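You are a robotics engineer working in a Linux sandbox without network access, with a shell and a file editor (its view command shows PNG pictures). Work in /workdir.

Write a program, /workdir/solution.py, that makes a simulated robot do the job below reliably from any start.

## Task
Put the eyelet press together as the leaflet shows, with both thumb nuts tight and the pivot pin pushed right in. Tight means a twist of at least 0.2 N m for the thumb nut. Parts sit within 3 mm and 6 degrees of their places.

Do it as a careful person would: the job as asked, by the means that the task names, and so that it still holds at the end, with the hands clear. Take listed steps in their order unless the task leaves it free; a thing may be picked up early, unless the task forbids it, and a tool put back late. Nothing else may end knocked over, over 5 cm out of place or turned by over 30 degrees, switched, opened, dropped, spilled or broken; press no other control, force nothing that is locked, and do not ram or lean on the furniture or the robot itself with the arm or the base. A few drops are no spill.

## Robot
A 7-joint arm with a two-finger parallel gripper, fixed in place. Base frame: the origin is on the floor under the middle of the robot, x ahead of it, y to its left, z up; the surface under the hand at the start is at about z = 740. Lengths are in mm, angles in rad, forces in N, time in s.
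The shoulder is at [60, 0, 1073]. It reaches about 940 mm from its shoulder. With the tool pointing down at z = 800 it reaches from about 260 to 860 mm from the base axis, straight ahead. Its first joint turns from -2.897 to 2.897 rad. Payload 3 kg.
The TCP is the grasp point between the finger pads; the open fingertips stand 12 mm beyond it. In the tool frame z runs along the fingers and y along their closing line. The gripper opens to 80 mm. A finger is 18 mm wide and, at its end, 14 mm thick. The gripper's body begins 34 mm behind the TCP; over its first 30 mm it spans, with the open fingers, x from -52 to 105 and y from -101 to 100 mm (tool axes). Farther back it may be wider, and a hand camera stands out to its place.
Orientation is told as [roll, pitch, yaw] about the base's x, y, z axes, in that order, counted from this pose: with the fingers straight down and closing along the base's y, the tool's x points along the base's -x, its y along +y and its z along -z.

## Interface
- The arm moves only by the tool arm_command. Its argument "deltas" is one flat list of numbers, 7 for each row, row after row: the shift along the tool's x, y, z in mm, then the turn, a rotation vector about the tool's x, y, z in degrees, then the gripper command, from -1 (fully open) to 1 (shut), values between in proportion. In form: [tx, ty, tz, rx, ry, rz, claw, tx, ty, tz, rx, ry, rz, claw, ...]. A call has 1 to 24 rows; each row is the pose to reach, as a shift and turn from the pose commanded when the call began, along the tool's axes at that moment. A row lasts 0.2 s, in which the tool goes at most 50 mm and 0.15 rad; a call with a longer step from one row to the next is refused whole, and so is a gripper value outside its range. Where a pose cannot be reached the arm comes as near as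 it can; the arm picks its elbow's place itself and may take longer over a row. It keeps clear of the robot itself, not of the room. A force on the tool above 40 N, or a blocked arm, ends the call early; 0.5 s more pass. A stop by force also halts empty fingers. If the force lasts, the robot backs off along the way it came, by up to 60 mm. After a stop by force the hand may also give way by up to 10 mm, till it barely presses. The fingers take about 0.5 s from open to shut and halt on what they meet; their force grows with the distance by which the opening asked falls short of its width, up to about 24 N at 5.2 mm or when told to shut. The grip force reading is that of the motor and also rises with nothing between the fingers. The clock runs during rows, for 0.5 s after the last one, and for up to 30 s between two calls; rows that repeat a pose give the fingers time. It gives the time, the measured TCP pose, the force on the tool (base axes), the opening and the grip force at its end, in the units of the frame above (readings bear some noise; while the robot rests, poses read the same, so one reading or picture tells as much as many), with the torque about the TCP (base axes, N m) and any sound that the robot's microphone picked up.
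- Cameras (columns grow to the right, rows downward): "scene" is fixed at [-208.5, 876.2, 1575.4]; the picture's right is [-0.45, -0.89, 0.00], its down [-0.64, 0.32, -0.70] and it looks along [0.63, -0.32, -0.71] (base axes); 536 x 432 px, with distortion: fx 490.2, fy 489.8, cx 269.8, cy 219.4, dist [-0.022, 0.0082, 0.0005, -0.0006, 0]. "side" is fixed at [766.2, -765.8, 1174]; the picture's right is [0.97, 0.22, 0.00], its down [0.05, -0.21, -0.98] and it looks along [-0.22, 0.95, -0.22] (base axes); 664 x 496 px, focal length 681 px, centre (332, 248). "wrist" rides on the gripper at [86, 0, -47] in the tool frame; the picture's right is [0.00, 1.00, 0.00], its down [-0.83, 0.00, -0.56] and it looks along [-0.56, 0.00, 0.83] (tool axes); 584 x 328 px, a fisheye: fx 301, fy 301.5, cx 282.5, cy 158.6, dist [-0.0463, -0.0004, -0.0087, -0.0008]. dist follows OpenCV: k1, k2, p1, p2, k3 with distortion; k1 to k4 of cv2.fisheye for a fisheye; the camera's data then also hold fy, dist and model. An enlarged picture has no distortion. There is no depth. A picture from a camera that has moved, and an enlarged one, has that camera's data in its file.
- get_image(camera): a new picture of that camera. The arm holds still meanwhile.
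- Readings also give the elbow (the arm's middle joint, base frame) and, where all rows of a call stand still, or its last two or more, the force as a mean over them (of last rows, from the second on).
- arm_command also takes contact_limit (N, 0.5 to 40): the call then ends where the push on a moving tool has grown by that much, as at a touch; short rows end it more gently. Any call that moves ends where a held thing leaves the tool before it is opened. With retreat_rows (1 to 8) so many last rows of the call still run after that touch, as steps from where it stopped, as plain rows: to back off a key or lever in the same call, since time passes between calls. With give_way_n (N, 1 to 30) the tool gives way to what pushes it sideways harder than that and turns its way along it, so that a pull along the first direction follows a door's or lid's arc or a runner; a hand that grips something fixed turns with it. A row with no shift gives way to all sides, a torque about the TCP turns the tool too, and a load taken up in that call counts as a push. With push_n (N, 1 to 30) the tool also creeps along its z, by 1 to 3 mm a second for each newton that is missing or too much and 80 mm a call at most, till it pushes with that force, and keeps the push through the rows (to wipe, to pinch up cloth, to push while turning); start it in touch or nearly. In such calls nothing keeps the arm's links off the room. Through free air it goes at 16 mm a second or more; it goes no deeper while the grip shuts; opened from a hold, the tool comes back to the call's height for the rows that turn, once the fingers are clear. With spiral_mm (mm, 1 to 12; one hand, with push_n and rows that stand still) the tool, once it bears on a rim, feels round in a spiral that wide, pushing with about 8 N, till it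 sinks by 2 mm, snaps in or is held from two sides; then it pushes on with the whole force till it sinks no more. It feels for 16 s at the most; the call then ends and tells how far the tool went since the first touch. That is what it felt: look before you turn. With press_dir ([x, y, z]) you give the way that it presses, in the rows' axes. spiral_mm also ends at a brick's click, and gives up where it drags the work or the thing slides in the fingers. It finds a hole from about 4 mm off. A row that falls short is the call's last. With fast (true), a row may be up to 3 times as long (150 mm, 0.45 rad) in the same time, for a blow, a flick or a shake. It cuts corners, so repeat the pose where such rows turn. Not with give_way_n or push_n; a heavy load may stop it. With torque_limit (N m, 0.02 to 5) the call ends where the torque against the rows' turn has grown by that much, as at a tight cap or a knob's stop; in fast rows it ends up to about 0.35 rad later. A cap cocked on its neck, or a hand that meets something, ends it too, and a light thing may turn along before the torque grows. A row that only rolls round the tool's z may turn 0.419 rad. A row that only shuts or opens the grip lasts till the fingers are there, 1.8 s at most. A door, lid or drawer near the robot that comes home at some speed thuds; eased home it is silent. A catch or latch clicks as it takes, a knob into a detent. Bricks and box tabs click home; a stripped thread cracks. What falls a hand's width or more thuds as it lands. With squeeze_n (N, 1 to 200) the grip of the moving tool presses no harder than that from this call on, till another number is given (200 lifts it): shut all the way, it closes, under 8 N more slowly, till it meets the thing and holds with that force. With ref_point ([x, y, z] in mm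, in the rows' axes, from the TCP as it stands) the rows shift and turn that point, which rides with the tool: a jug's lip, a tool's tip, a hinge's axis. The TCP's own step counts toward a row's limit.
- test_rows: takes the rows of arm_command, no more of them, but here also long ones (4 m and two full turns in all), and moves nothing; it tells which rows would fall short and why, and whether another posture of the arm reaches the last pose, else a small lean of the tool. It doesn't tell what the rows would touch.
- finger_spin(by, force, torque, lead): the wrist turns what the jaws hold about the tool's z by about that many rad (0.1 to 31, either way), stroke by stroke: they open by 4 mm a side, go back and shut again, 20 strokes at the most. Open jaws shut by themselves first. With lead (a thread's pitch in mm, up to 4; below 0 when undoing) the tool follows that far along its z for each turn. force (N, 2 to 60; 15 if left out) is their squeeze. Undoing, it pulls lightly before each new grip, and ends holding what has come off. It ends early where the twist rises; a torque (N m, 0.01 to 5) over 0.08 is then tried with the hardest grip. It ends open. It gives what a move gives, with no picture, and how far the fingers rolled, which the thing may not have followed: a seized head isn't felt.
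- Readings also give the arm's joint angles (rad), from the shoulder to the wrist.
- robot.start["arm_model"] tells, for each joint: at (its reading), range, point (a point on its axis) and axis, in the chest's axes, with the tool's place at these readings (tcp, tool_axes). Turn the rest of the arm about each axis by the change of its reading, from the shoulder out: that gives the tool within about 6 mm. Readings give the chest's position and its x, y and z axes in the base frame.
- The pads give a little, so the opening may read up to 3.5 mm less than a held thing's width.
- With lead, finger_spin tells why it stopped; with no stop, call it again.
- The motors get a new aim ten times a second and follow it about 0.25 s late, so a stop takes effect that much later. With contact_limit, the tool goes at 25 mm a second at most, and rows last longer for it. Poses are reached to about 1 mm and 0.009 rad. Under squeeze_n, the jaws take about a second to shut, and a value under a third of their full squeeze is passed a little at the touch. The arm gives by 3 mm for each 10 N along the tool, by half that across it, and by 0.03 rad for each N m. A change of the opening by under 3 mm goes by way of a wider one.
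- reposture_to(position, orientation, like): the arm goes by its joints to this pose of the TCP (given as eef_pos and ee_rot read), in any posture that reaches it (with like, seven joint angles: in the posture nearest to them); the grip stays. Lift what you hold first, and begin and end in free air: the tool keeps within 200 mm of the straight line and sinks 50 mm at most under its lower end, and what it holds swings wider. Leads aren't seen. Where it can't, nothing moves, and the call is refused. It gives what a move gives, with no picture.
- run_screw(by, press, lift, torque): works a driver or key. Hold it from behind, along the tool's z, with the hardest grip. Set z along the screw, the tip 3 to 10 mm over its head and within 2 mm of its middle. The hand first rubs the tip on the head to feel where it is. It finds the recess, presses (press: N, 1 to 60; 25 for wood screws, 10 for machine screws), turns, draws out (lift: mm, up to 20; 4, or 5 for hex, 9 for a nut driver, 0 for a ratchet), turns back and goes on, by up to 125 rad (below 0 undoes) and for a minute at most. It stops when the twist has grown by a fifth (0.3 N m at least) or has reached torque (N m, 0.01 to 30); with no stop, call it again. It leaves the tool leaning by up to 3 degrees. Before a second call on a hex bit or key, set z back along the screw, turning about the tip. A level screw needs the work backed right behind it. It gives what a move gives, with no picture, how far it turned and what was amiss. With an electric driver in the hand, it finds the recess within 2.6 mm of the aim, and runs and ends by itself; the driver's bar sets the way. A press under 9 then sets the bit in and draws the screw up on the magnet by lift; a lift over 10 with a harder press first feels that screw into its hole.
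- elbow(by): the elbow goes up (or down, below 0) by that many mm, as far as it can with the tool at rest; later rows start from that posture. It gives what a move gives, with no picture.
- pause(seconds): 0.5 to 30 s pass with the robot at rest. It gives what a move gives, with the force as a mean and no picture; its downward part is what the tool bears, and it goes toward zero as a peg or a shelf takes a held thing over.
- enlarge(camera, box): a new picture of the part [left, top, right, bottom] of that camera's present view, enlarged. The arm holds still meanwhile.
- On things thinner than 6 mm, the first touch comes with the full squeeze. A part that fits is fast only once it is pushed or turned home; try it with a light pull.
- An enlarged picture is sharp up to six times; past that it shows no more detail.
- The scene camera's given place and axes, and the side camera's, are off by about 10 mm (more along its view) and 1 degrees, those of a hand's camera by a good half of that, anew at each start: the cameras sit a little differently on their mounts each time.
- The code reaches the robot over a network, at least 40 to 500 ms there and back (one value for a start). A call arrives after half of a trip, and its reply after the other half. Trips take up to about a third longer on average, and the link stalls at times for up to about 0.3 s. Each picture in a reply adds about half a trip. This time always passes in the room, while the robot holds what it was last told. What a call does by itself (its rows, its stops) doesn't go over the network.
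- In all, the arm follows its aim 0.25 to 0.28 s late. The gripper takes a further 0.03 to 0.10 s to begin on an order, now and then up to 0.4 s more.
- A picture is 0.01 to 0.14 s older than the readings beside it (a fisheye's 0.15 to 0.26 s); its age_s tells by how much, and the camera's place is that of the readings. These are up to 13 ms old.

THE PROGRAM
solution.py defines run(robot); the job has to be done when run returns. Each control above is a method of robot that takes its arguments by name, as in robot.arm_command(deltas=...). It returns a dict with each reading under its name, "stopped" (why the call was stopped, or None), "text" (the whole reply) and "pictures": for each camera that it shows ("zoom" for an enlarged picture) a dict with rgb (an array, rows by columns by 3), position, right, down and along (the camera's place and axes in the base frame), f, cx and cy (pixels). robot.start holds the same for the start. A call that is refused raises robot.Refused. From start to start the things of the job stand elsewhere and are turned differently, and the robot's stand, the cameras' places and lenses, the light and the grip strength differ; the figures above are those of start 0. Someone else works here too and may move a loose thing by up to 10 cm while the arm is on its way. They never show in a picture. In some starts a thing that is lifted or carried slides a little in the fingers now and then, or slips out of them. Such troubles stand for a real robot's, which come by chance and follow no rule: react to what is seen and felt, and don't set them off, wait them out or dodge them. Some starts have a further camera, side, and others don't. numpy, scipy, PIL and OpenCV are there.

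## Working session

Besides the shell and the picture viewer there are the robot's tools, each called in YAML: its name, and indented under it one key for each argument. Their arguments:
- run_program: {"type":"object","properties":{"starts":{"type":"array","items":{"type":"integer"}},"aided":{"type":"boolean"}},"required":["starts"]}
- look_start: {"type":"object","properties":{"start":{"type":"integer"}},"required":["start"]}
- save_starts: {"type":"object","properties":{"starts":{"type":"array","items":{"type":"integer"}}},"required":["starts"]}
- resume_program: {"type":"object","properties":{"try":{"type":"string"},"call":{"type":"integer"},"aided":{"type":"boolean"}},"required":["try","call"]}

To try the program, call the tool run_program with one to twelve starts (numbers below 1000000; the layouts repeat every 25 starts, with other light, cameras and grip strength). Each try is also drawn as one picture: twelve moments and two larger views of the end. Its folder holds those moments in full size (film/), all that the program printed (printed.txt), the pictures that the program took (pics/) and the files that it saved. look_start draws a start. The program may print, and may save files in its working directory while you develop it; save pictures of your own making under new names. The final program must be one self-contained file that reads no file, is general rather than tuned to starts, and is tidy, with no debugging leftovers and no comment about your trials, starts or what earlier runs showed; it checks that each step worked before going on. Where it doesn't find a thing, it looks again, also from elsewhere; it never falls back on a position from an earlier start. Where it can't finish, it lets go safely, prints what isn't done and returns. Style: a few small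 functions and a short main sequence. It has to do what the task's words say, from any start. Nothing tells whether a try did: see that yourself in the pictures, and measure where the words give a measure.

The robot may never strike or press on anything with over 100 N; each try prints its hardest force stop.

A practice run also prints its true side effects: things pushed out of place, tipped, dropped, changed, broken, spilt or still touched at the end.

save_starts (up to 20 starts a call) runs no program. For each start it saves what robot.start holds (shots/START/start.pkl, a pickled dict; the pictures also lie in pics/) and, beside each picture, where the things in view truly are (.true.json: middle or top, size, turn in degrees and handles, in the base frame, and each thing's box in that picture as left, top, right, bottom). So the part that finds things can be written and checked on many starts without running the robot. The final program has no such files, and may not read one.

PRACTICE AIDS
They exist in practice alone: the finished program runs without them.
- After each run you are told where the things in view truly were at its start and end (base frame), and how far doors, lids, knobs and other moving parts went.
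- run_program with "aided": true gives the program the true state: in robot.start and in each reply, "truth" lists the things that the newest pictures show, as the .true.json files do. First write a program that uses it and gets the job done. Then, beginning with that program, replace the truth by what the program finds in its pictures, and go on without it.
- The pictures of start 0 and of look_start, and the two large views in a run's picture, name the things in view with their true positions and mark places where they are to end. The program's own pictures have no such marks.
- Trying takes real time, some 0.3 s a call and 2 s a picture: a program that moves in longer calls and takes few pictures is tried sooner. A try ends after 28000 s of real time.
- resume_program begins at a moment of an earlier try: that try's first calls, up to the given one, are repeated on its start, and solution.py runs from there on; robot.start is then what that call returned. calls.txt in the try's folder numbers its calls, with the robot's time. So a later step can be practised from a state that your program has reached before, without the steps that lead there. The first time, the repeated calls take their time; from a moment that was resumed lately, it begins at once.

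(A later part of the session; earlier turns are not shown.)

```bash
cd /workdir && cat src/d_vision.py src/e_find.py
```

```text
# ---------------------------------------------------------------- pictures, and fitting shapes to their edges

class View:
    """An enlarged picture of the hand camera and the tool pose that it was taken from."""

    def __init__(self, picture, tool, mount, wood, wide):
        self.rgb, self.tool, self.mount, self.wood = picture["rgb"], tool, mount, wood
        self.f, self.centre = picture["f"], np.array([picture["cx"], picture["cy"]]) - 0.5
        self.size = np.array(self.rgb.shape[1::-1])
        rgb = self.rgb.astype(np.float32) + 20
        around = cv2.blur(cv2.blur(rgb.mean(2), (29, 29)), (29, 29))[..., None] + 12
        r, g, b = cv2.GaussianBlur((rgb / around) ** 1.5 / 1.5, (0, 0), 0.8).transpose(2, 0, 1)
        self.tone = np.dstack([(r + g + b) / 3, 2.5 * (r - g), 2.0 * (g - b)])
        self.wide, self.hand, self.screens = wide, {}, []

    @property
    def camera(self):
        return self.tool @ self.mount

    @property
    def hues(self):
        """How light, how red and how yellow each pixel is."""
        r, g, b = np.log(cv2.GaussianBlur(self.rgb.astype(np.float32), (0, 0), 1.2) + 6).transpose(2, 0, 1)
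        return np.array([(r + g + b) / 3, r - g, g - b])

    @cached_property
    def paints(self):
        """For each paint, how much each pixel looks like it (0 to 1), judged against the table's wood."""
        light, red, yellow = self.hues - self.wood[:, None, None]
        green = ramp(red - yellow, -0.12, -0.28) * ramp(red, -0.08, -0.18)
        pale = ramp(red + yellow, -0.04, -0.18) * (1 - green)
        grain = cv2.GaussianBlur(np.abs(light - cv2.GaussianBlur(light, (0, 0), 3)), (0, 0), 2)
        return {"green": green, "red": ramp(red, 0.25, 0.55), "brass": ramp(yellow - red, 0.1, 0.3) * ramp(yellow, 0, 0.2),
                "black": ramp(light, 0, -0.6) * ramp(red + yellow, 0.1, -0.15) * (1 - green),
                "cream": pale * ramp(light, -0.6, -0.2), "steel": pale * ramp(grain, 0.01, 0.09),
                "paper": ramp(red + yellow, -0.1, -0.3) * ramp(cv2.blur(grain * (red + yellow < -0.2), (41, 41)), 0.01, 0.05)}

    def project(self, points):
        x, y, z = self.camera[:3, :3].T @ np.reshape(points, (-1, 3)).T + inv(self.camera)[:3, 3:]
        scale = self.f / np.maximum(z, 1)
        return np.c_[x * scale + self.centre[0], y * scale + self.centre[1]].reshape(*np.shape(points)[:-1], 2)

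    def on_level(self, pixels, z):
        """Where the rays through these pixels meet the height z."""
        flat = (np.asarray(pixels, float) - self.centre) / self.f
        ray = np.concatenate([flat, np.ones_like(flat[..., :1])], -1) @ self.camera[:3, :3].T
        return self.camera[:3, 3] + ray * (z - self.camera[2, 3]) / np.minimum(ray[..., 2:], -1e-3)

    def frames(self, px):
        u, v = px[..., 0], px[..., 1]
        return (u > 3) & (v > 3) & (u < self.size[0] - 4) & (v < self.size[1] - 4)

    def shows(self, points):
        return self.frames(self.project(points)) & ~hidden(points, self.camera[:3, 3], self.screens)

    def edges(self, shape, T):
        """The shape's edge points in sight: indices, places in the shape, pixels and directions across."""
        i, local = shape.edges_seen(apply(inv(T), self.camera[:3, 3]))
        seen = self.shows(apply(T, local))
        i, local = i[seen], local[seen]
        px = self.project(apply(T, local))
        along = unit(self.project(apply(T, local + 0.1 * shape.along[i])) - px)
        return i, local, px, along[:, ::-1] * (1, -1)


def hidden(points, eye, things):
    return np.any([np.zeros(len(points))] + [shape.hides(apply(inv(T), points), apply(inv(T), eye))
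                                             for shape, T in things], 0)


def best(found):
    """The best of some (score, pose)."""
    return max(found, key=lambda f: f[0], default=(0, None))


def ramp(value, none, full):
    return np.clip((value - none) / (full - none), 0, 1)


def sample(image, px):
    px = px.astype(np.float32)
    return cv2.remap(image, px[..., 0], px[..., 1], cv2.INTER_LINEAR, borderMode=cv2.BORDER_REPLICATE)


def nearest_edges(view, px, across, reach):
    """How far across from each pixel a like-running edge lies, and how clear that edge is (0 to 1)."""
    steps = np.arange(-int(reach) - 3, int(reach) + 4.0)
    line, along = px[:, None] + steps[:, None] * across[:, None], (across[:, ::-1] * (1, -1))[:, None]
    left, mid, right = (sample(view.tone, line + k * along) for k in (-2, 0, 2))
    mean = (left + mid + right) / 3
    slope = norm(mean[:, 2:] - mean[:, :-2], axis=2) / 2
    askew = norm(right - left, axis=2)[:, 2:-2] / 4
    a, b, c = slope[:, :-2], slope[:, 1:-1], slope[:, 2:]
    strength = np.maximum(b - 1.5 * askew - 0.004, 0) * ((b >= a) & (b > c))
    clear = strength / (strength + 0.025)
    k = np.argmax(clear * np.exp(-1.2 * (steps[2:-2] / reach) ** 2), 1)
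    a, b, c, clear = (v[np.arange(len(k)), k] for v in (a, b, c, clear))
    return steps[2:-2][k] + np.clip((c - a) / np.maximum(2 * (2 * b - a - c), 1e-9), -0.5, 0.5), clear


def edge_errors(shape, T, view, reach):
    """For each edge point in sight: its misfit (mm), clearness, weight, place, and the way that the misfit runs."""
    i, local, px, across = view.edges(shape, T)
    if len(i) == 0:
        return np.zeros(0), np.zeros(0), np.zeros(0), local, local
    p = apply(inv(view.camera) @ T, local)
    scale = p[:, 2] / view.f
    offset, clear = nearest_edges(view, px, across, np.clip(reach / np.median(scale), 2.5, 60))
    way = np.c_[across, -np.sum(across * p[:, :2], 1) / p[:, 2]] @ view.camera[:3, :3].T
    return offset * scale, clear, shape.weight[i], apply(T, local), way


def slopes(frame, places, ways):
    """How the misfits change with a small shift and turn in this frame."""
    ways = ways @ frame[:3, :3]
    return np.c_[ways, np.cross(apply(inv(frame), places), ways)]


def robust_step(A, errors, weights, reach, so_far, spread):
    """Least squares that passes over stray edges and stays within about the spread (mm, degrees) of the guess."""
    prior = (0.4 / np.multiply(spread, np.resize([1, 1, 1, *np.radians([1, 1, 1])], len(spread)))) ** 2
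    step = np.zeros(len(spread))
    for _ in range(4):
        w = weights / (1 + ((errors - A @ step) * 2.5 / reach) ** 2) ** 2
        step = np.linalg.solve(A.T @ (A * w[:, None]) + np.diag(prior), A.T @ (w * errors) - prior * so_far)
    return step


def narrowing(reach):
    return [r for r in (12, 9, 7, 5, 4, 3, 2.4, 1.8, 1.3, 1, 0.8, 0.7) if r <= reach]


def fit(shape, T, views, spread, reach, frame=None):
    """The pose near T that lays the shape's edges on those of the pictures, and how well it does (0 to 1)."""
    frame = shift(*apply(T, shape.middle)) if frame is None else frame
    local, so_far = inv(frame) @ T, np.zeros(6)
    for r in narrowing(reach):
        errors, clear, weight, places, ways = map(np.concatenate, zip(*(
            edge_errors(shape, frame @ local, view, r) for view in views)))
        step = robust_step(slopes(frame, places, ways), errors, clear * weight, r, so_far, spread)
        frame, so_far = frame @ nudge(step), so_far + step
    pixel = np.mean([norm(frame[:3, 3] - view.camera[:3, 3]) / view.f for view in views])
    met = np.sum(weight * clear * np.exp(-(errors / (0.25 + 0.7 * pixel)) ** 2))
    return frame @ local, met / (weight.sum() + 0.2 * shape.weight[shape.sharp & ~shape.seam].sum())


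def fit_held(shape, T, view, doubt):
    """(Score, pose) of a part between the fingers: near T, unless it has clearly slid or swung there."""
    found = []
    for drop, tilt, swing in [(0, 0, 0.15), *product((0, 3, 6, 10, -3), (0, -5, 5, -11, 11), [2])]:
        U = shift(z=-drop) @ view.tool @ turn(Y, tilt) @ inv(view.tool) @ T
        U, score = fit(shape, U, [view], [0.3, 0.1, 0.3, 0.3, swing, 0.5], 1.8 + swing, view.tool)
        found.append((score - doubt * swing - 0.002 * norm(apply(U - T, shape.corners), axis=1).max(), U))
    return best(found)


def calibrate(mount, base, views, finger_views, reach):
    """Corrects the camera's mount in place, from pictures of the base and of the fingers; gives the base's pose."""
    so_far, fingers = np.zeros(12), [pad_marks(80)] * len(finger_views)
    for r in np.repeat(narrowing(reach), 2):
        rows = []
        for view, shape in zip(views + finger_views, [SHAPES["base"]] * len(views) + fingers):
            errors, clear, weight, places, ways = edge_errors(shape, base if view in views else view.tool, view, r)
            A = np.c_[slopes(base, places, ways) * (view in views), -slopes(view.camera, places, ways)]
            rows.append((A, errors, clear * weight))
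        step = robust_step(*map(np.concatenate, zip(*rows)), r, so_far, [20, 20, 5, 0.05, 0.05, 5, 8, 8, 8, 1, 1, 1])
        base, mount[:], so_far = base @ nudge(step[:6]), mount @ nudge(step[6:]), so_far + step
    return base

# ---------------------------------------------------------------- finding things on the table

Scene = namedtuple("Scene", "things table fixtures")

# How far (mm, degrees) a fit may stray from its guess, and the scores that a fit should reach.
FLAT, TILTED, PROPPED = [6, 6, 0.05, 0.02, 0.02, 10], [6, 6, 1.5, 3, 3, 10], [6, 6, 6, 10, 10, 10]
SEEN, LIKELY, SURE = 0.19, 0.26, 0.36
# Each thing's main paint and a point that has it, in the order in which they are looked for.
LANDMARKS = {"base": ("green", (0, 0, 15)), "leaflet": ("paper", (150, 15, 26)),
             "narrow tray": ("cream", (-15, 20, 4)), "wide tray": ("cream", (0, 60, 4)),
             "head": ("green", (0, 0, 20)), "column": ("green", (0, 0, 45)), "lever": ("red", (17, 0, 100)),
             "gauge": ("black", (-20, 0, 12)), "nut 1": ("brass", (0, 0, 12)), "nut 2": ("brass", (0, 0, 12)),
             "ram": ("black", (0, 0, 5)), "pin": ("black", (0, 0, 8)),
             "spring": ("steel", (0, 0, 16)), "die": ("steel", (0, 0, 21))}
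LOOKALIKES = {"die": "spring", "spring": "die", "ram": "pin", "pin": "ram"}
ROUND = ("die", "spring", "nut 1", "nut 2", "ram", "pin")
# How a part can rest on the table, as turns about its x and y: as it is laid out, then as it may fall, firmest first.
RESTS = {"die": [(0, 0), (0, 90), (0, 61), (0, 153)], "gauge": [(0, 0), (96, 0), (-96, 0), (0, 191.5), (0, -90)],
         "column": [(0, 0), (90, 0), (0, 90)], "head": [(0, 0), (90, 0), (-90, 0)],
         "nut 1": [(0, 0), (0, 90), (0, 180)], "nut 2": [(0, 0), (0, 90), (0, 180)], "spring": [(0, 0), (0, 90)],
         "ram": [(0, 83), (0, 180)], "lever": [(0, 0), (86, 0), (-86, 0)], "pin": [(0, 90), (0, 180)]}


def grounded(name, T):
    return shift(z=-apply(T, SHAPES[name].corners)[:, 2].min()) @ T


def rests(name):
    return [grounded(name, turn(X, x) @ turn(Y, y)) for x, y in RESTS[name]] if name in RESTS else [np.eye(4)]


def edge_map(view, blur):
    """The direction of the picture's edges as a doubled angle, spread over so many pixels."""
    gy, gx = np.gradient(view.tone, axis=(0, 1))
    power = np.sum(gx * gx + gy * gy, 2)
    doubled = np.dstack([np.sum(gx * gx - gy * gy, 2), np.sum(2 * gx * gy, 2)])
    return cv2.GaussianBlur(doubled / (cv2.blur(power, (5, 5)) + 8e-4)[..., None], (0, 0), blur)


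def paint_share(shape, T, view, places=np.zeros((1, 3))):
    """How much of the shape shows in its own paints, with the pose shifted by each of the places."""
    return np.prod([sample(view.paints[paint], view.project(places[:, None] + apply(T, points))).mean(1)
                    ** (0.5 if paint == "steel" else 1) for paint, points in shape.inside.items()], 0)


def guesses(name, rest, view, scene, spot):
    """(Score, pose) where the outline of the thing at rest suits the picture: near the spot, or else where its paint is."""
    shape, (paint, mark), found = SHAPES[name], LANDMARKS[name], []
    step = int(np.clip(shape.half.max() / 11, 2, 9))
    if spot is None:
        pixels = step * np.argwhere(cv2.blur(view.paints[paint], (step ** 2,) * 2)[::step, ::step] > 0.3)[:, ::-1]
        places = view.on_level(pixels, scene.table + 2 + apply(rest, mark)[2])
        places = places[(distance(scene.fixtures, places) < 199) if name in RESTS else norm(places[:, :2], axis=1) < 1030]
        places = places[view.shows(places)].astype(np.float32)
        edges, eye = edge_map(view, 0.6 * step), 400 * Z
    else:
        mark, edges, eye = shape.middle, edge_map(view, 5), view.camera[:3, 3] - spot
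        pixels = view.project(spot) + list(product(range(-112, 113, 8), repeat=2))
        places = view.on_level(pixels, scene.table + 2 + apply(rest, mark)[2])
    for yaw in range(0, 360, 360 if name in ROUND and abs(rest[2, 2]) > 0.99 else 6) if len(places) else ():
        T = pose((turn(Z, yaw) @ rest)[:3, :3]) @ shift(*np.negative(mark))
        if yaw == 0 or spot is not None:
            i, outline = shape.edges_seen(apply(inv(T), eye))
            i, outline = i[::len(i) // 70 + 1], outline[::len(i) // 70 + 1]
        share = paint_share(shape, T, view, places) if spot is None else np.ones(len(places))
        best = np.flatnonzero(share >= 0.5 * share.max())
        along = shape.along[i] @ T[:3, :3].T @ view.camera[:3, :2]
        doubled = 2 * np.arctan2(along[:, 1], along[:, 0])
        px = view.project(places[best, None] + apply(T, outline))
        met = -np.sum(sample(edges, px) * np.c_[np.cos(doubled), np.sin(doubled)], 2) * view.frames(px)
        match = share[best] * met.sum(1) / (view.frames(px).sum(1) + len(i))
        found += [(match[k], shift(*places[best[k]]) @ T) for k in np.argsort(-match)[:1000 // step ** 2]]
    return distinct(shape, found, 3 * step, 12)


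def distinct(shape, found, apart, count):
    """The best of these (score, pose) that lie apart from each other."""
    found = sorted(found, key=lambda f: -f[0])
    ends = np.array([apply(T, shape.middle + np.diag(shape.half)) for _, T in found])
    kept, free = [], np.ones(len(found), bool)
    while free.any() and len(kept) < count:
        kept.append(np.argmax(free))
        free &= norm(ends - ends[kept[-1]], axis=2).max(1) > apart
    return [found[k] for k in kept]


def overlap(shape, T, things):
    """The share of the shape that would lie inside other things."""
    points = apply(T, np.concatenate(list(shape.inside.values())))
    return max([np.mean(other.distance(apply(inv(U), points)) < -1) for other, U in things], default=0)


def gap_under(shape, T, scene):
    """How far the thing is above the table or the broad thing that bears it."""
    corners = apply(T, shape.corners)
    low = corners[:, 2].min()
    feet = 0.7 * corners[corners[:, 2] < low + 2, :2] + 0.3 * apply(T, shape.middle)[:2]
    tops = np.array([solid.top(feet, U) for other, U in scene.things for solid in other.solids] + [0 * feet[:, 0]])
    return low - np.median(np.maximum(np.where(tops < low + 12, tops, 0).max(0), scene.table))


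def credibility(name, T, views, scene):
    """How well the pose makes sense (0 to 1): borne by something, not inside anything, and of the right paint."""
    shape, paint = SHAPES[name], LANDMARKS[name][0]
    points = apply(T, shape.points[::4])
    gap = min(points[:, 2].min() - scene.table, max(distance(scene.things, points).min(), 0))
    looks = max(paint_share(shape, T, view)[0] ** 0.5 if view.wide else
                ramp(sample(view.paints[paint], view.project(apply(T, shape.inside[paint])[None])).mean(),
                     0, 0.15 if paint == "steel" else 0.5) for view in views)
    return looks * ramp(overlap(shape, T, scene.things), 0.35, 0.05) * ramp(abs(gap), 25, 5)


def refine(name, T, views, reach, scene, spread=None):
    """(Score, pose) of a thing that rests on the table or on other things, fitted from near T."""
    shape, spread = SHAPES[name], spread or (TILTED if name == "gauge" or T[2, 2] < 0.999 else FLAT)
    views = [view for view in views if view.frames(view.project(apply(T, shape.points))).any()] or views
    if spread is FLAT:
        ray = apply(T, LANDMARKS[name][1]) - np.mean([view.camera[:3, 3] for view in views], 0)
        T = shift(*-ray / ray[2] * gap_under(shape, T, scene)) @ T
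    T, score = fit(shape, T, views, spread, reach)
    return score * credibility(name, T, views, scene), T


def polish(name, T, views, scene):
    """The best (score, pose) from T and from poses turned a little against it."""
    about, reach = shift(*apply(T, LANDMARKS[name][1])), np.clip(SHAPES[name].half.max() / 7, 3, 7)
    turns = {"lever": [turn(Z, a) for a in (-30, -15, 15, 30)], "gauge": [turn(T[:3, 1], a) for a in (-14, -7, 7, 14)],
             "ram": [turn(T[:3, 1], a) for a in (-12, 12)], "pin": [turn(T[:3, 1], -10)]}.get(name, [])
    turns += [shift(*x * T[:3, 0]) for x in (-102, 102)] * (name == "leaflet")
    turns += [shift(*way) for way in circle(2, 0, n=5)] * (name in ROUND)
    return best(refine(name, about @ D @ inv(about) @ T, views, reach, scene) for D in [np.eye(4)] + turns)


def search(name, rest, views, scene, spot=None):
    """Likely (score, pose) of the thing where it rests this way up, best first."""
    shape, size = SHAPES[name], SHAPES[name].half.max()
    rough = [(match, T) for view in views for match, T in guesses(name, rest, view, scene, spot)
             if overlap(shape, T, scene.things) < 0.5]
    found = distinct(shape, [refine(name, T, views, np.clip(size / 7, 3, 12), scene)
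                             for _, T in distinct(shape, rough, 5 + size / 8, 16)], 10, 4)
    return distinct(shape, [polish(name, T, views, scene) for _, T in found], 10, 4)


def prop_up(name, found, views, scene, tries):
    """The best (score, pose) of these and of poses all round it, for a part that may lean on something."""
    shape, (score, T) = SHAPES[name], best(found)
    steps = np.random.default_rng(tries).normal(size=(tries, 6)) * np.repeat([1 + shape.half.max() / 15, 0.14], 3)
    for step in steps if score > SEEN / 2 else ():
        U = T @ shift(*shape.middle) @ nudge(step) @ shift(*-shape.middle)
        other, U = refine(name, U, views, 5, scene, PROPPED)
        score, T = best([(score, T), (0.9 * other, U)])
    return score, T


def examine(name, starts, views, scene, upset):
    """The best (score, pose) in close views. In case of doubt it tries all the ways in which the part may lie."""
    found = [polish(name, T, views, scene) for T in starts]
    if best(found)[0] > (0.5 if upset else SURE):
        return best(found)
    spot = apply(starts[0], SHAPES[name].middle)
    groups = [found] + [search(name, rest, views, scene, spot) for rest in rests(name)[:None if upset else 1]]
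    return prop_up(name, [prop_up(name, group, views, scene, 15) for group in groups], views, scene, 30)
```

```bash
cd /workdir && cat src/f_arm.py src/g_plan.py
```

```text
# ---------------------------------------------------------------- the arm

class Trouble(Exception):
    """A step did not work."""


class Arm:
    """Moves the tool and keeps track of the pose that was commanded."""

    def __init__(self, robot):
        self.robot, self.reading, self.claw, self.bias = robot, robot.start, -1.0, np.eye(4)
        self.aim, self.load = self.tool, 0.0
        model = robot.start["arm_model"]
        self.zero, self.limits = np.array(model["at"]), np.array(model["range"]).T
        self.axes, self.pivots = unit(np.array(model["axis"])), np.array(model["point"])
        self.chest = pose(np.transpose(robot.start["chest axes"]), robot.start["chest position"])
        self.flange = pose(Rotation.from_matrix(np.transpose(model["tool_axes"])).as_matrix(), model["tcp"])
        self.shoulder = apply(self.chest, self.pivots[0])

    @property
    def tool(self):
        axes = Rotation.from_euler("xyz", self.reading["ee_rot"]).as_matrix()
        return pose(axes, self.reading["eef_pos"]) @ DOWN @ self.bias

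    @property
    def joints(self):
        return np.array(self.reading["joint angles"])

    @property
    def opening(self):
        return self.reading["grip_width"]

    @property
    def force(self):
        return np.array(self.reading["wrist_force"])

    @property
    def is_empty(self):
        """Whether the fingers have shut further than their load would let them."""
        return self.claw == 1 and self.opening < self.load - 5

    def forward(self, q):
        """For rows of joint angles: the tool's poses, and each joint's axes and places."""
        R, p = np.tile(self.chest[:3, :3], (len(q), 1, 1)), np.tile(self.chest[:3, 3], (len(q), 1))
        axes, pivots = [], []
        for axis, pivot, a in zip(self.axes, self.pivots, (q - self.zero).T[:, :, None, None]):
            axes.append(R @ axis)
            pivots.append(R @ pivot + p)
            K = np.cross(np.eye(3), axis)
            R = R @ (np.eye(3) + np.sin(a) * K + (1 - np.cos(a)) * (K @ K))
            p = pivots[-1] - R @ pivot
        T = np.tile(np.eye(4), (len(q), 1, 1))
        T[:, :3, :3], T[:, :3, 3] = R, p
        return T @ self.flange, np.array(axes), np.array(pivots)

    def forearm(self, q):
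        """Points along the core of the wrist and the forearm, for rows of joint angles."""
        _, axes, pivots = self.forward(q)
        return np.stack([pivots[5] + share * (pivots[3] - pivots[5]) + side * (1 - share) * axes[5]
                         for share in (0, 0.2, 0.4, 0.6) for side in (-70, 0, 70)], 1)

    def postures(self, tools, like=None, margin=0.14):
        """Elbow-up joint angles for each tool pose, so far inside the joints' ranges; NaN where there are none."""
        tools, middle = np.array(tools), self.limits[:, 6].mean()
        q = np.zeros((len(tools), 7)) + ([0, 0.4, 0, 1.7, 0, 0.9, 0] if like is None else like)
        if like is None:
            q[:, 0] = np.arctan2(*(tools[:, :2, 3] - 200 * tools[:, :2, 2] - self.shoulder[:2]).T[::-1])
            q[:, 6] = q[:, 0] - np.arctan2(-tools[:, 1, 0] - tools[:, 0, 1], tools[:, 1, 1] - tools[:, 0, 0])
        low, high = self.limits + [[margin], [-margin]]
        low[3] = 0.48 + margin
        for k in range(40):
            wish, q = q, np.clip(q, low, high)
            if like is None and k < 10:
                q[:, 6] = wish[:, 6] = (wish[:, 6] - middle + np.pi) % (2 * np.pi) - np.pi + middle
            T, axes, pivots = self.forward(q)
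            J = np.concatenate([np.cross(axes, T[:, :3, 3] - pivots) / 300, axes], 2).transpose(1, 2, 0)
            J *= (q == wish)[:, None]
            twist = Rotation.from_matrix(tools[:, :3, :3] @ T[:, :3, :3].transpose(0, 2, 1)).as_rotvec()
            error = np.c_[(tools[:, :3, 3] - T[:, :3, 3]) / 300, twist]
            ease = np.zeros_like(q)
            ease[:, 2] = -0.4 * q[:, 2] * (k < 28)
            rest = error[..., None] - J @ ease[..., None]
            Jt = J.transpose(0, 2, 1)
            step = ease + (Jt @ np.linalg.solve(J @ Jt + 1e-3 * np.eye(6), rest))[..., 0]
            q = q + step / np.maximum(1, norm(step, axis=1, keepdims=True) / 0.5)
        q[(norm(error, axis=1) > 1e-3) | (np.abs(q[:, 2] * np.sin(q[:, 1])) > 0.45)] = np.nan
        return q

    def swing(self, T, q):
        """Goes by the joints; where the robot finds no way for that, it is led along the same path."""
        orientation = Rotation.from_matrix((T @ DOWN)[:3, :3]).as_euler("xyz")
        try:
            reading = self.robot.reposture_to(position=T[:3, 3].tolist(), orientation=orientation.tolist(), like=q.tolist())
        except self.robot.Refused:
            path = np.linspace(self.joints, q, int(np.abs(q - self.joints) @ (25, 25, 25, 20, 10, 10, 10)) + 3)
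            return self.rows([*self.forward(path)[0][1:-1], T])
        return self.arrived(T, reading)

    def arrived(self, T, reading):
        self.reading = reading
        short = reading["stopped"] or "out of reach" in reading["text"]
        self.aim = self.tool if short else T
        if self.is_empty:
            raise Trouble("it is not in the fingers")
        return not short

    def rows(self, poses, **options):
        """Runs through the poses; tells whether it got to the last."""
        for part in (poses[k:k + 24] for k in range(0, len(poses), 24)):
            steps = [inv(self.aim) @ T for T in part]
            deltas = [float(v) for D in steps for v in (*D[:3, 3], *np.degrees(rotvec(D)), self.claw)]
            if not self.arrived(part[-1], self.robot.arm_command(deltas=deltas, **options)):
                return False
        return True

    def line(self, T, step=25.0, roll=6.0, wait=0, rest=0, **options):
        """Goes straight to T by so many mm and degrees a row, with still rows before and after."""
        D = inv(self.aim) @ T
        n = int(max(norm(D[:3, 3]) / step, np.degrees(norm(rotvec(D))) / roll)) + 1
        way = [between(self.aim, T, (k + 1) / n) for k in range(n)]
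        return self.rows([self.aim] * wait + way + [T] * rest, **options)

    def creep(self, T):
        """Goes slowly to T, where nothing should be in the way."""
        if not self.line(T, 4, rest=1, contact_limit=5) and norm(self.tool[:3, 3] - T[:3, 3]) > 3:
            raise Trouble("something is in the way")

    def settle(self, T, tip=(0, 0, 0)):
        """Corrects the aim till a point that rides with the tool is where it would be at T."""
        for gain in (0.8, 0.6, 0.5, 0.4):
            miss, twist = apply(T, tip) - apply(self.tool, tip), rotvec(inv(self.tool) @ T)
            if norm(miss) < 0.55 and norm(twist) < 0.012:
                break
            about = shift(*tip) @ nudge([0, 0, 0, *twist * (norm(twist) > 0.008)]) @ inv(shift(*tip))
            self.rows([shift(*gain * miss) @ self.aim @ about] * 2)

    def press(self, way, force, rows):
        """Pushes this way with so many newtons, and gives way to the sides meanwhile."""
        self.rows([self.aim] * rows, push_n=force, give_way_n=1.5, press_dir=(way @ self.aim[:3, :3]).tolist())
        self.aim = self.tool

    def open(self, opening):
        self.claw = 1 - min(opening, 80) / 40
        self.rows([self.aim] * 2)

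    def shut(self, width):
        """Shuts the fingers on a thing of this width; from now on each move checks that it is still there."""
        self.claw, self.load = 1, width
        self.rows([self.aim] * 3, squeeze_n=200)

# ---------------------------------------------------------------- choosing grasps

def by_the_ends(low, high):
    """Pinches along the axis of a round part, for when it has rolled against something."""
    return [(shift(x, 0, (low + high) / 2) @ turn(X, 90), high - low, 8 + abs(x) / 2) for x in (0, -4, 4)]


# Where the middle of the pads may go on each part (they close along y), the width there, and the extra cost.
PINCHES = {
    "die": [(shift(z=z), 20, 0) for z in (19, 24)] + by_the_ends(0, 29),
    "gauge": [(shift(x, 0, 4), 34, abs(x) / 40) for x in range(-56, 57, 14)]
             + [(shift(-67.3, 0, 20), 28, 1.5), (shift(-67.3, 0, 24) @ turn(Z, 90), 7.6, 5)],
    "column": [(shift(x, 0, 47), 34, abs(x) / 10) for x in range(-36, 37, 12)]
              + [(shift(x, y, 27.5) @ turn(X, 90), 55, 4) for x in (-34, 34) for y in (-8, 8)],
    "head": [(shift(x, 0, 17), 34, abs(x + 7) / 5) for x in range(-7, 29, 7)]
            + [(shift(x, 0, z), 26, abs(x + 7) / 7) for x in (-24, -31) for z in (42, 56)]
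            + [(shift(-36.5, 0, 48) @ turn(Z, 90), 40, 5)],
    "nut 1": [(shift(z=12), 26, 0)] + by_the_ends(0, 16.3),
    "nut 2": [(shift(z=12), 26, 0)] + by_the_ends(0, 16.3),
    "spring": [(shift(z=z), 23.3, 0) for z in (12, 15)] + by_the_ends(0, 21.3),
    "ram": [(shift(z=z), 26, 0) for z in (7, 10, 13)] + [(shift(z=z), 12, abs(z + 16) / 12 + 1) for z in (-16, -32, -48)]
           + by_the_ends(-64.9, 10.9),
    "lever": [(HANDLE @ shift(z=85) @ turn(Z, a), 20.9, abs(a) / 90) for a in range(-60, 91, 30)]
             + [(shift(6, 0, 45) @ turn(Y, 11.5) @ turn(Z, 90), 13.5, 6)],
    "pin": [(shift(z=z), 16, 0) for z in (8, 11, 14)] + [(shift(z=-15), 6, 8)] + by_the_ends(-30, 16.1),
}
GAP, NARROW_GAP = 6.0, 2.0
# Sideways and upward margins (mm), with what it costs to come nearer than that.
FINGER_MARGINS = ((1, 1, np.inf), (3, 1, 3), (5, 1, 1), (8, 2.5, 0.6))
BODY_MARGINS = ((2, 2, np.inf), (5, 5, 3), (10, 10, 1), (20, 20, 0.3))
ARM_MARGINS = ((50, 60, np.inf), (75, 85, 1))
PART_MARGINS = ((8, -1, np.inf), (25, -1, 1))


def spins(name, step=15):
    """The turns that leave a part looking the same."""
    return np.array([turn(Z, a) for a in range(0, 360, step if name in ROUND else 180 if name == "column" else 360)])


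def levelled(name, T):
    """A round part that lies, turned about its own axis till its y is level."""
    if name not in ROUND or abs(T[2, 2]) > 0.99:
        return T
    y = unit(np.cross(Z, T[:3, 2]))
    return pose(np.c_[np.cross(y, T[:3, 2]), y, T[:3, 2]], T[:3, 3])


def skin(shape, spacing):
    """Points on the edges and just under the faces of a shape."""
    low, high = shape.middle - shape.half, shape.middle + shape.half
    grid = np.stack(np.meshgrid(*(np.arange(b - 0.5, a, -spacing) for a, b in zip(low, high))), -1).reshape(-1, 3)
    depth = shape.distance(grid)
    return np.r_[shape.corners, shape.points, grid[(depth < 0) & (depth > -spacing)]]


@cache
def hand_points(width, opening):
    """Points on the fingers, as they go from this width to this opening, and on the rest of the hand."""
    body = skin(hand_shape(width), 8)
    return np.concatenate([skin(hand_shape(min(w, 80), False), 4) for w in (width, opening)]), body[body[:, 2] < -33]


@cache
def grasps(name):
    """The tool poses in the part's frame at which it can be held, with their widths, depths and costs."""
    shape, found = SHAPES[name], []
    pad = np.array([(x, 0, z) for x in np.arange(-8.5, 9) for z in np.arange(-5.5, 12) if abs(x) + z < 18])
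    for frame, width, cost in PINCHES[name]:
        hand = hand_shape(width + 2 * GAP)
        for lean, flip, back in product(range(0, 360, 10), (0,) if name in ROUND else (0, 180), range(3, 14, 2)):
            G = frame @ turn(Y, lean) @ turn(Z, flip) @ DOWN @ shift(z=-back)
            patch = pad[shape.distance(apply(G, pad + (width / 2 - 0.6) * Y)) < 0]
            room = hand.distance(apply(inv(G), shape.points[::3])).min()
            if len(patch) > (10 if cost >= 8 else 20) and room > 2.5:
                depth, blind = 12 - patch[:, 2].min(), ramp(shape.distance(apply(G, MOUNT[None, :3, 3]))[0], 29, 14)
                price = cost + 12 / norm(patch.std(0)) + 1.5 * ramp(depth, 16, 6) + 2 * (room < 4.5) + 12 * blind
                found.append((G, width, depth, price))
    return tuple(map(np.array, zip(*found)))


class Relief:
    """The heights of the things around a place, one for each square millimetre."""

    def __init__(self, things, table, around, half=420):
        self.corner, self.heights = np.round(around[:2]) - half, np.full((2 * half, 2 * half), table, np.float32)
        for shape, T in things:
            for solid in shape.solids:
                corners = apply(T, solid.corners)[:, :2] - self.corner
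                low, high = np.clip([corners.min(0), corners.max(0) + 2], 0, 2 * half).astype(int)
                part = np.s_[low[0]:high[0], low[1]:high[1]]
                top = solid.top(np.moveaxis(np.mgrid[part], 0, -1) + self.corner, T)
                self.heights[part] = np.maximum(self.heights[part], top)

    def crowding(self, points, margins):
        """The cost of each row of points coming down this near to the things."""
        cells = np.clip(points[..., :2] - (self.corner - 0.5).astype(np.float32), 0, len(self.heights) - 1).astype(np.int32)
        cells, cost = cells[..., 0] * len(self.heights) + cells[..., 1], np.zeros(len(points))
        for aside, above, price in margins:
            disc = cv2.getStructuringElement(cv2.MORPH_ELLIPSE if aside < 15 else cv2.MORPH_RECT, (2 * aside + 1,) * 2)
            cost[(points[..., 2] - cv2.dilate(self.heights, disc).ravel()[cells]).min(1) < above] += price
        return cost


def posture_costs(arm, q):
    """The cost of coming near a joint's end, of a stretched arm or wrist, and of an elbow swung aside."""
    spare = np.minimum(q - arm.limits[0], arm.limits[1] - q).min(1)
    cost = ramp(spare, 0.5, 0) + ramp(q[:, 3], 1.0, 0.6) + 2 * ramp(q[:, 5], 0.4, 0) + 20 * np.abs(q[:, 2] * np.sin(q[:, 1]))
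    return np.nan_to_num(cost, nan=np.inf)


def stance_costs(arm, relief, tools, widths, gap):
    """What it costs to bring the hand down to each of these poses: for crowding and for the arm's posture."""
    cost = np.zeros(len(tools))
    for width in set(widths):
        for points, margins in zip(hand_points(width, width + 2 * gap), (FINGER_MARGINS, BODY_MARGINS)):
            left = np.flatnonzero((widths == width) & np.isfinite(cost))
            for i in (left[k:k + 1000] for k in range(0, len(left), 1000)):
                T = tools[i].astype(np.float32)
                cost[i] += relief.crowding(np.float32(points) @ T[:, :3, :3].transpose(0, 2, 1) + T[:, None, :3, 3], margins)
    i = np.flatnonzero(np.isfinite(cost))
    if len(i):
        q, raised = arm.postures(tools[i]), tools[i]
        raised[:, 2, 3] = np.maximum(raised[:, 2, 3], relief.heights.min() + 220)
        cost[i] += np.maximum(posture_costs(arm, q), posture_costs(arm, arm.postures(raised, np.nan_to_num(q))))
        cost[i] += relief.crowding(arm.forearm(np.nan_to_num(q)), ARM_MARGINS)
    return cost


def holding_costs(bench, relief, tools, widths, most_lean=62, most_roll=22, gap=GAP):
    """The cost of each tool pose in a table that has a row for each width; what was tried before costs more."""
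    lean, roll = np.degrees(np.arccos(np.clip(-tools[..., 2, 2], -1, 1))), np.degrees(np.abs(tools[..., 2, 1]))
    i = np.nonzero((lean < most_lean) & (roll < most_roll))
    stale = sum(2.5 * ramp(norm((tools[i] - T) * (1, 1, 1, 0.01), axis=(1, 2)), 0.6, 0.15) for T in bench.tried)
    cost = np.full(lean.shape, np.inf)
    cost[i] = (lean[i] / 35) ** 2 + stance_costs(bench.arm, relief, tools[i], widths[i[0]], gap) + stale
    return cost
```

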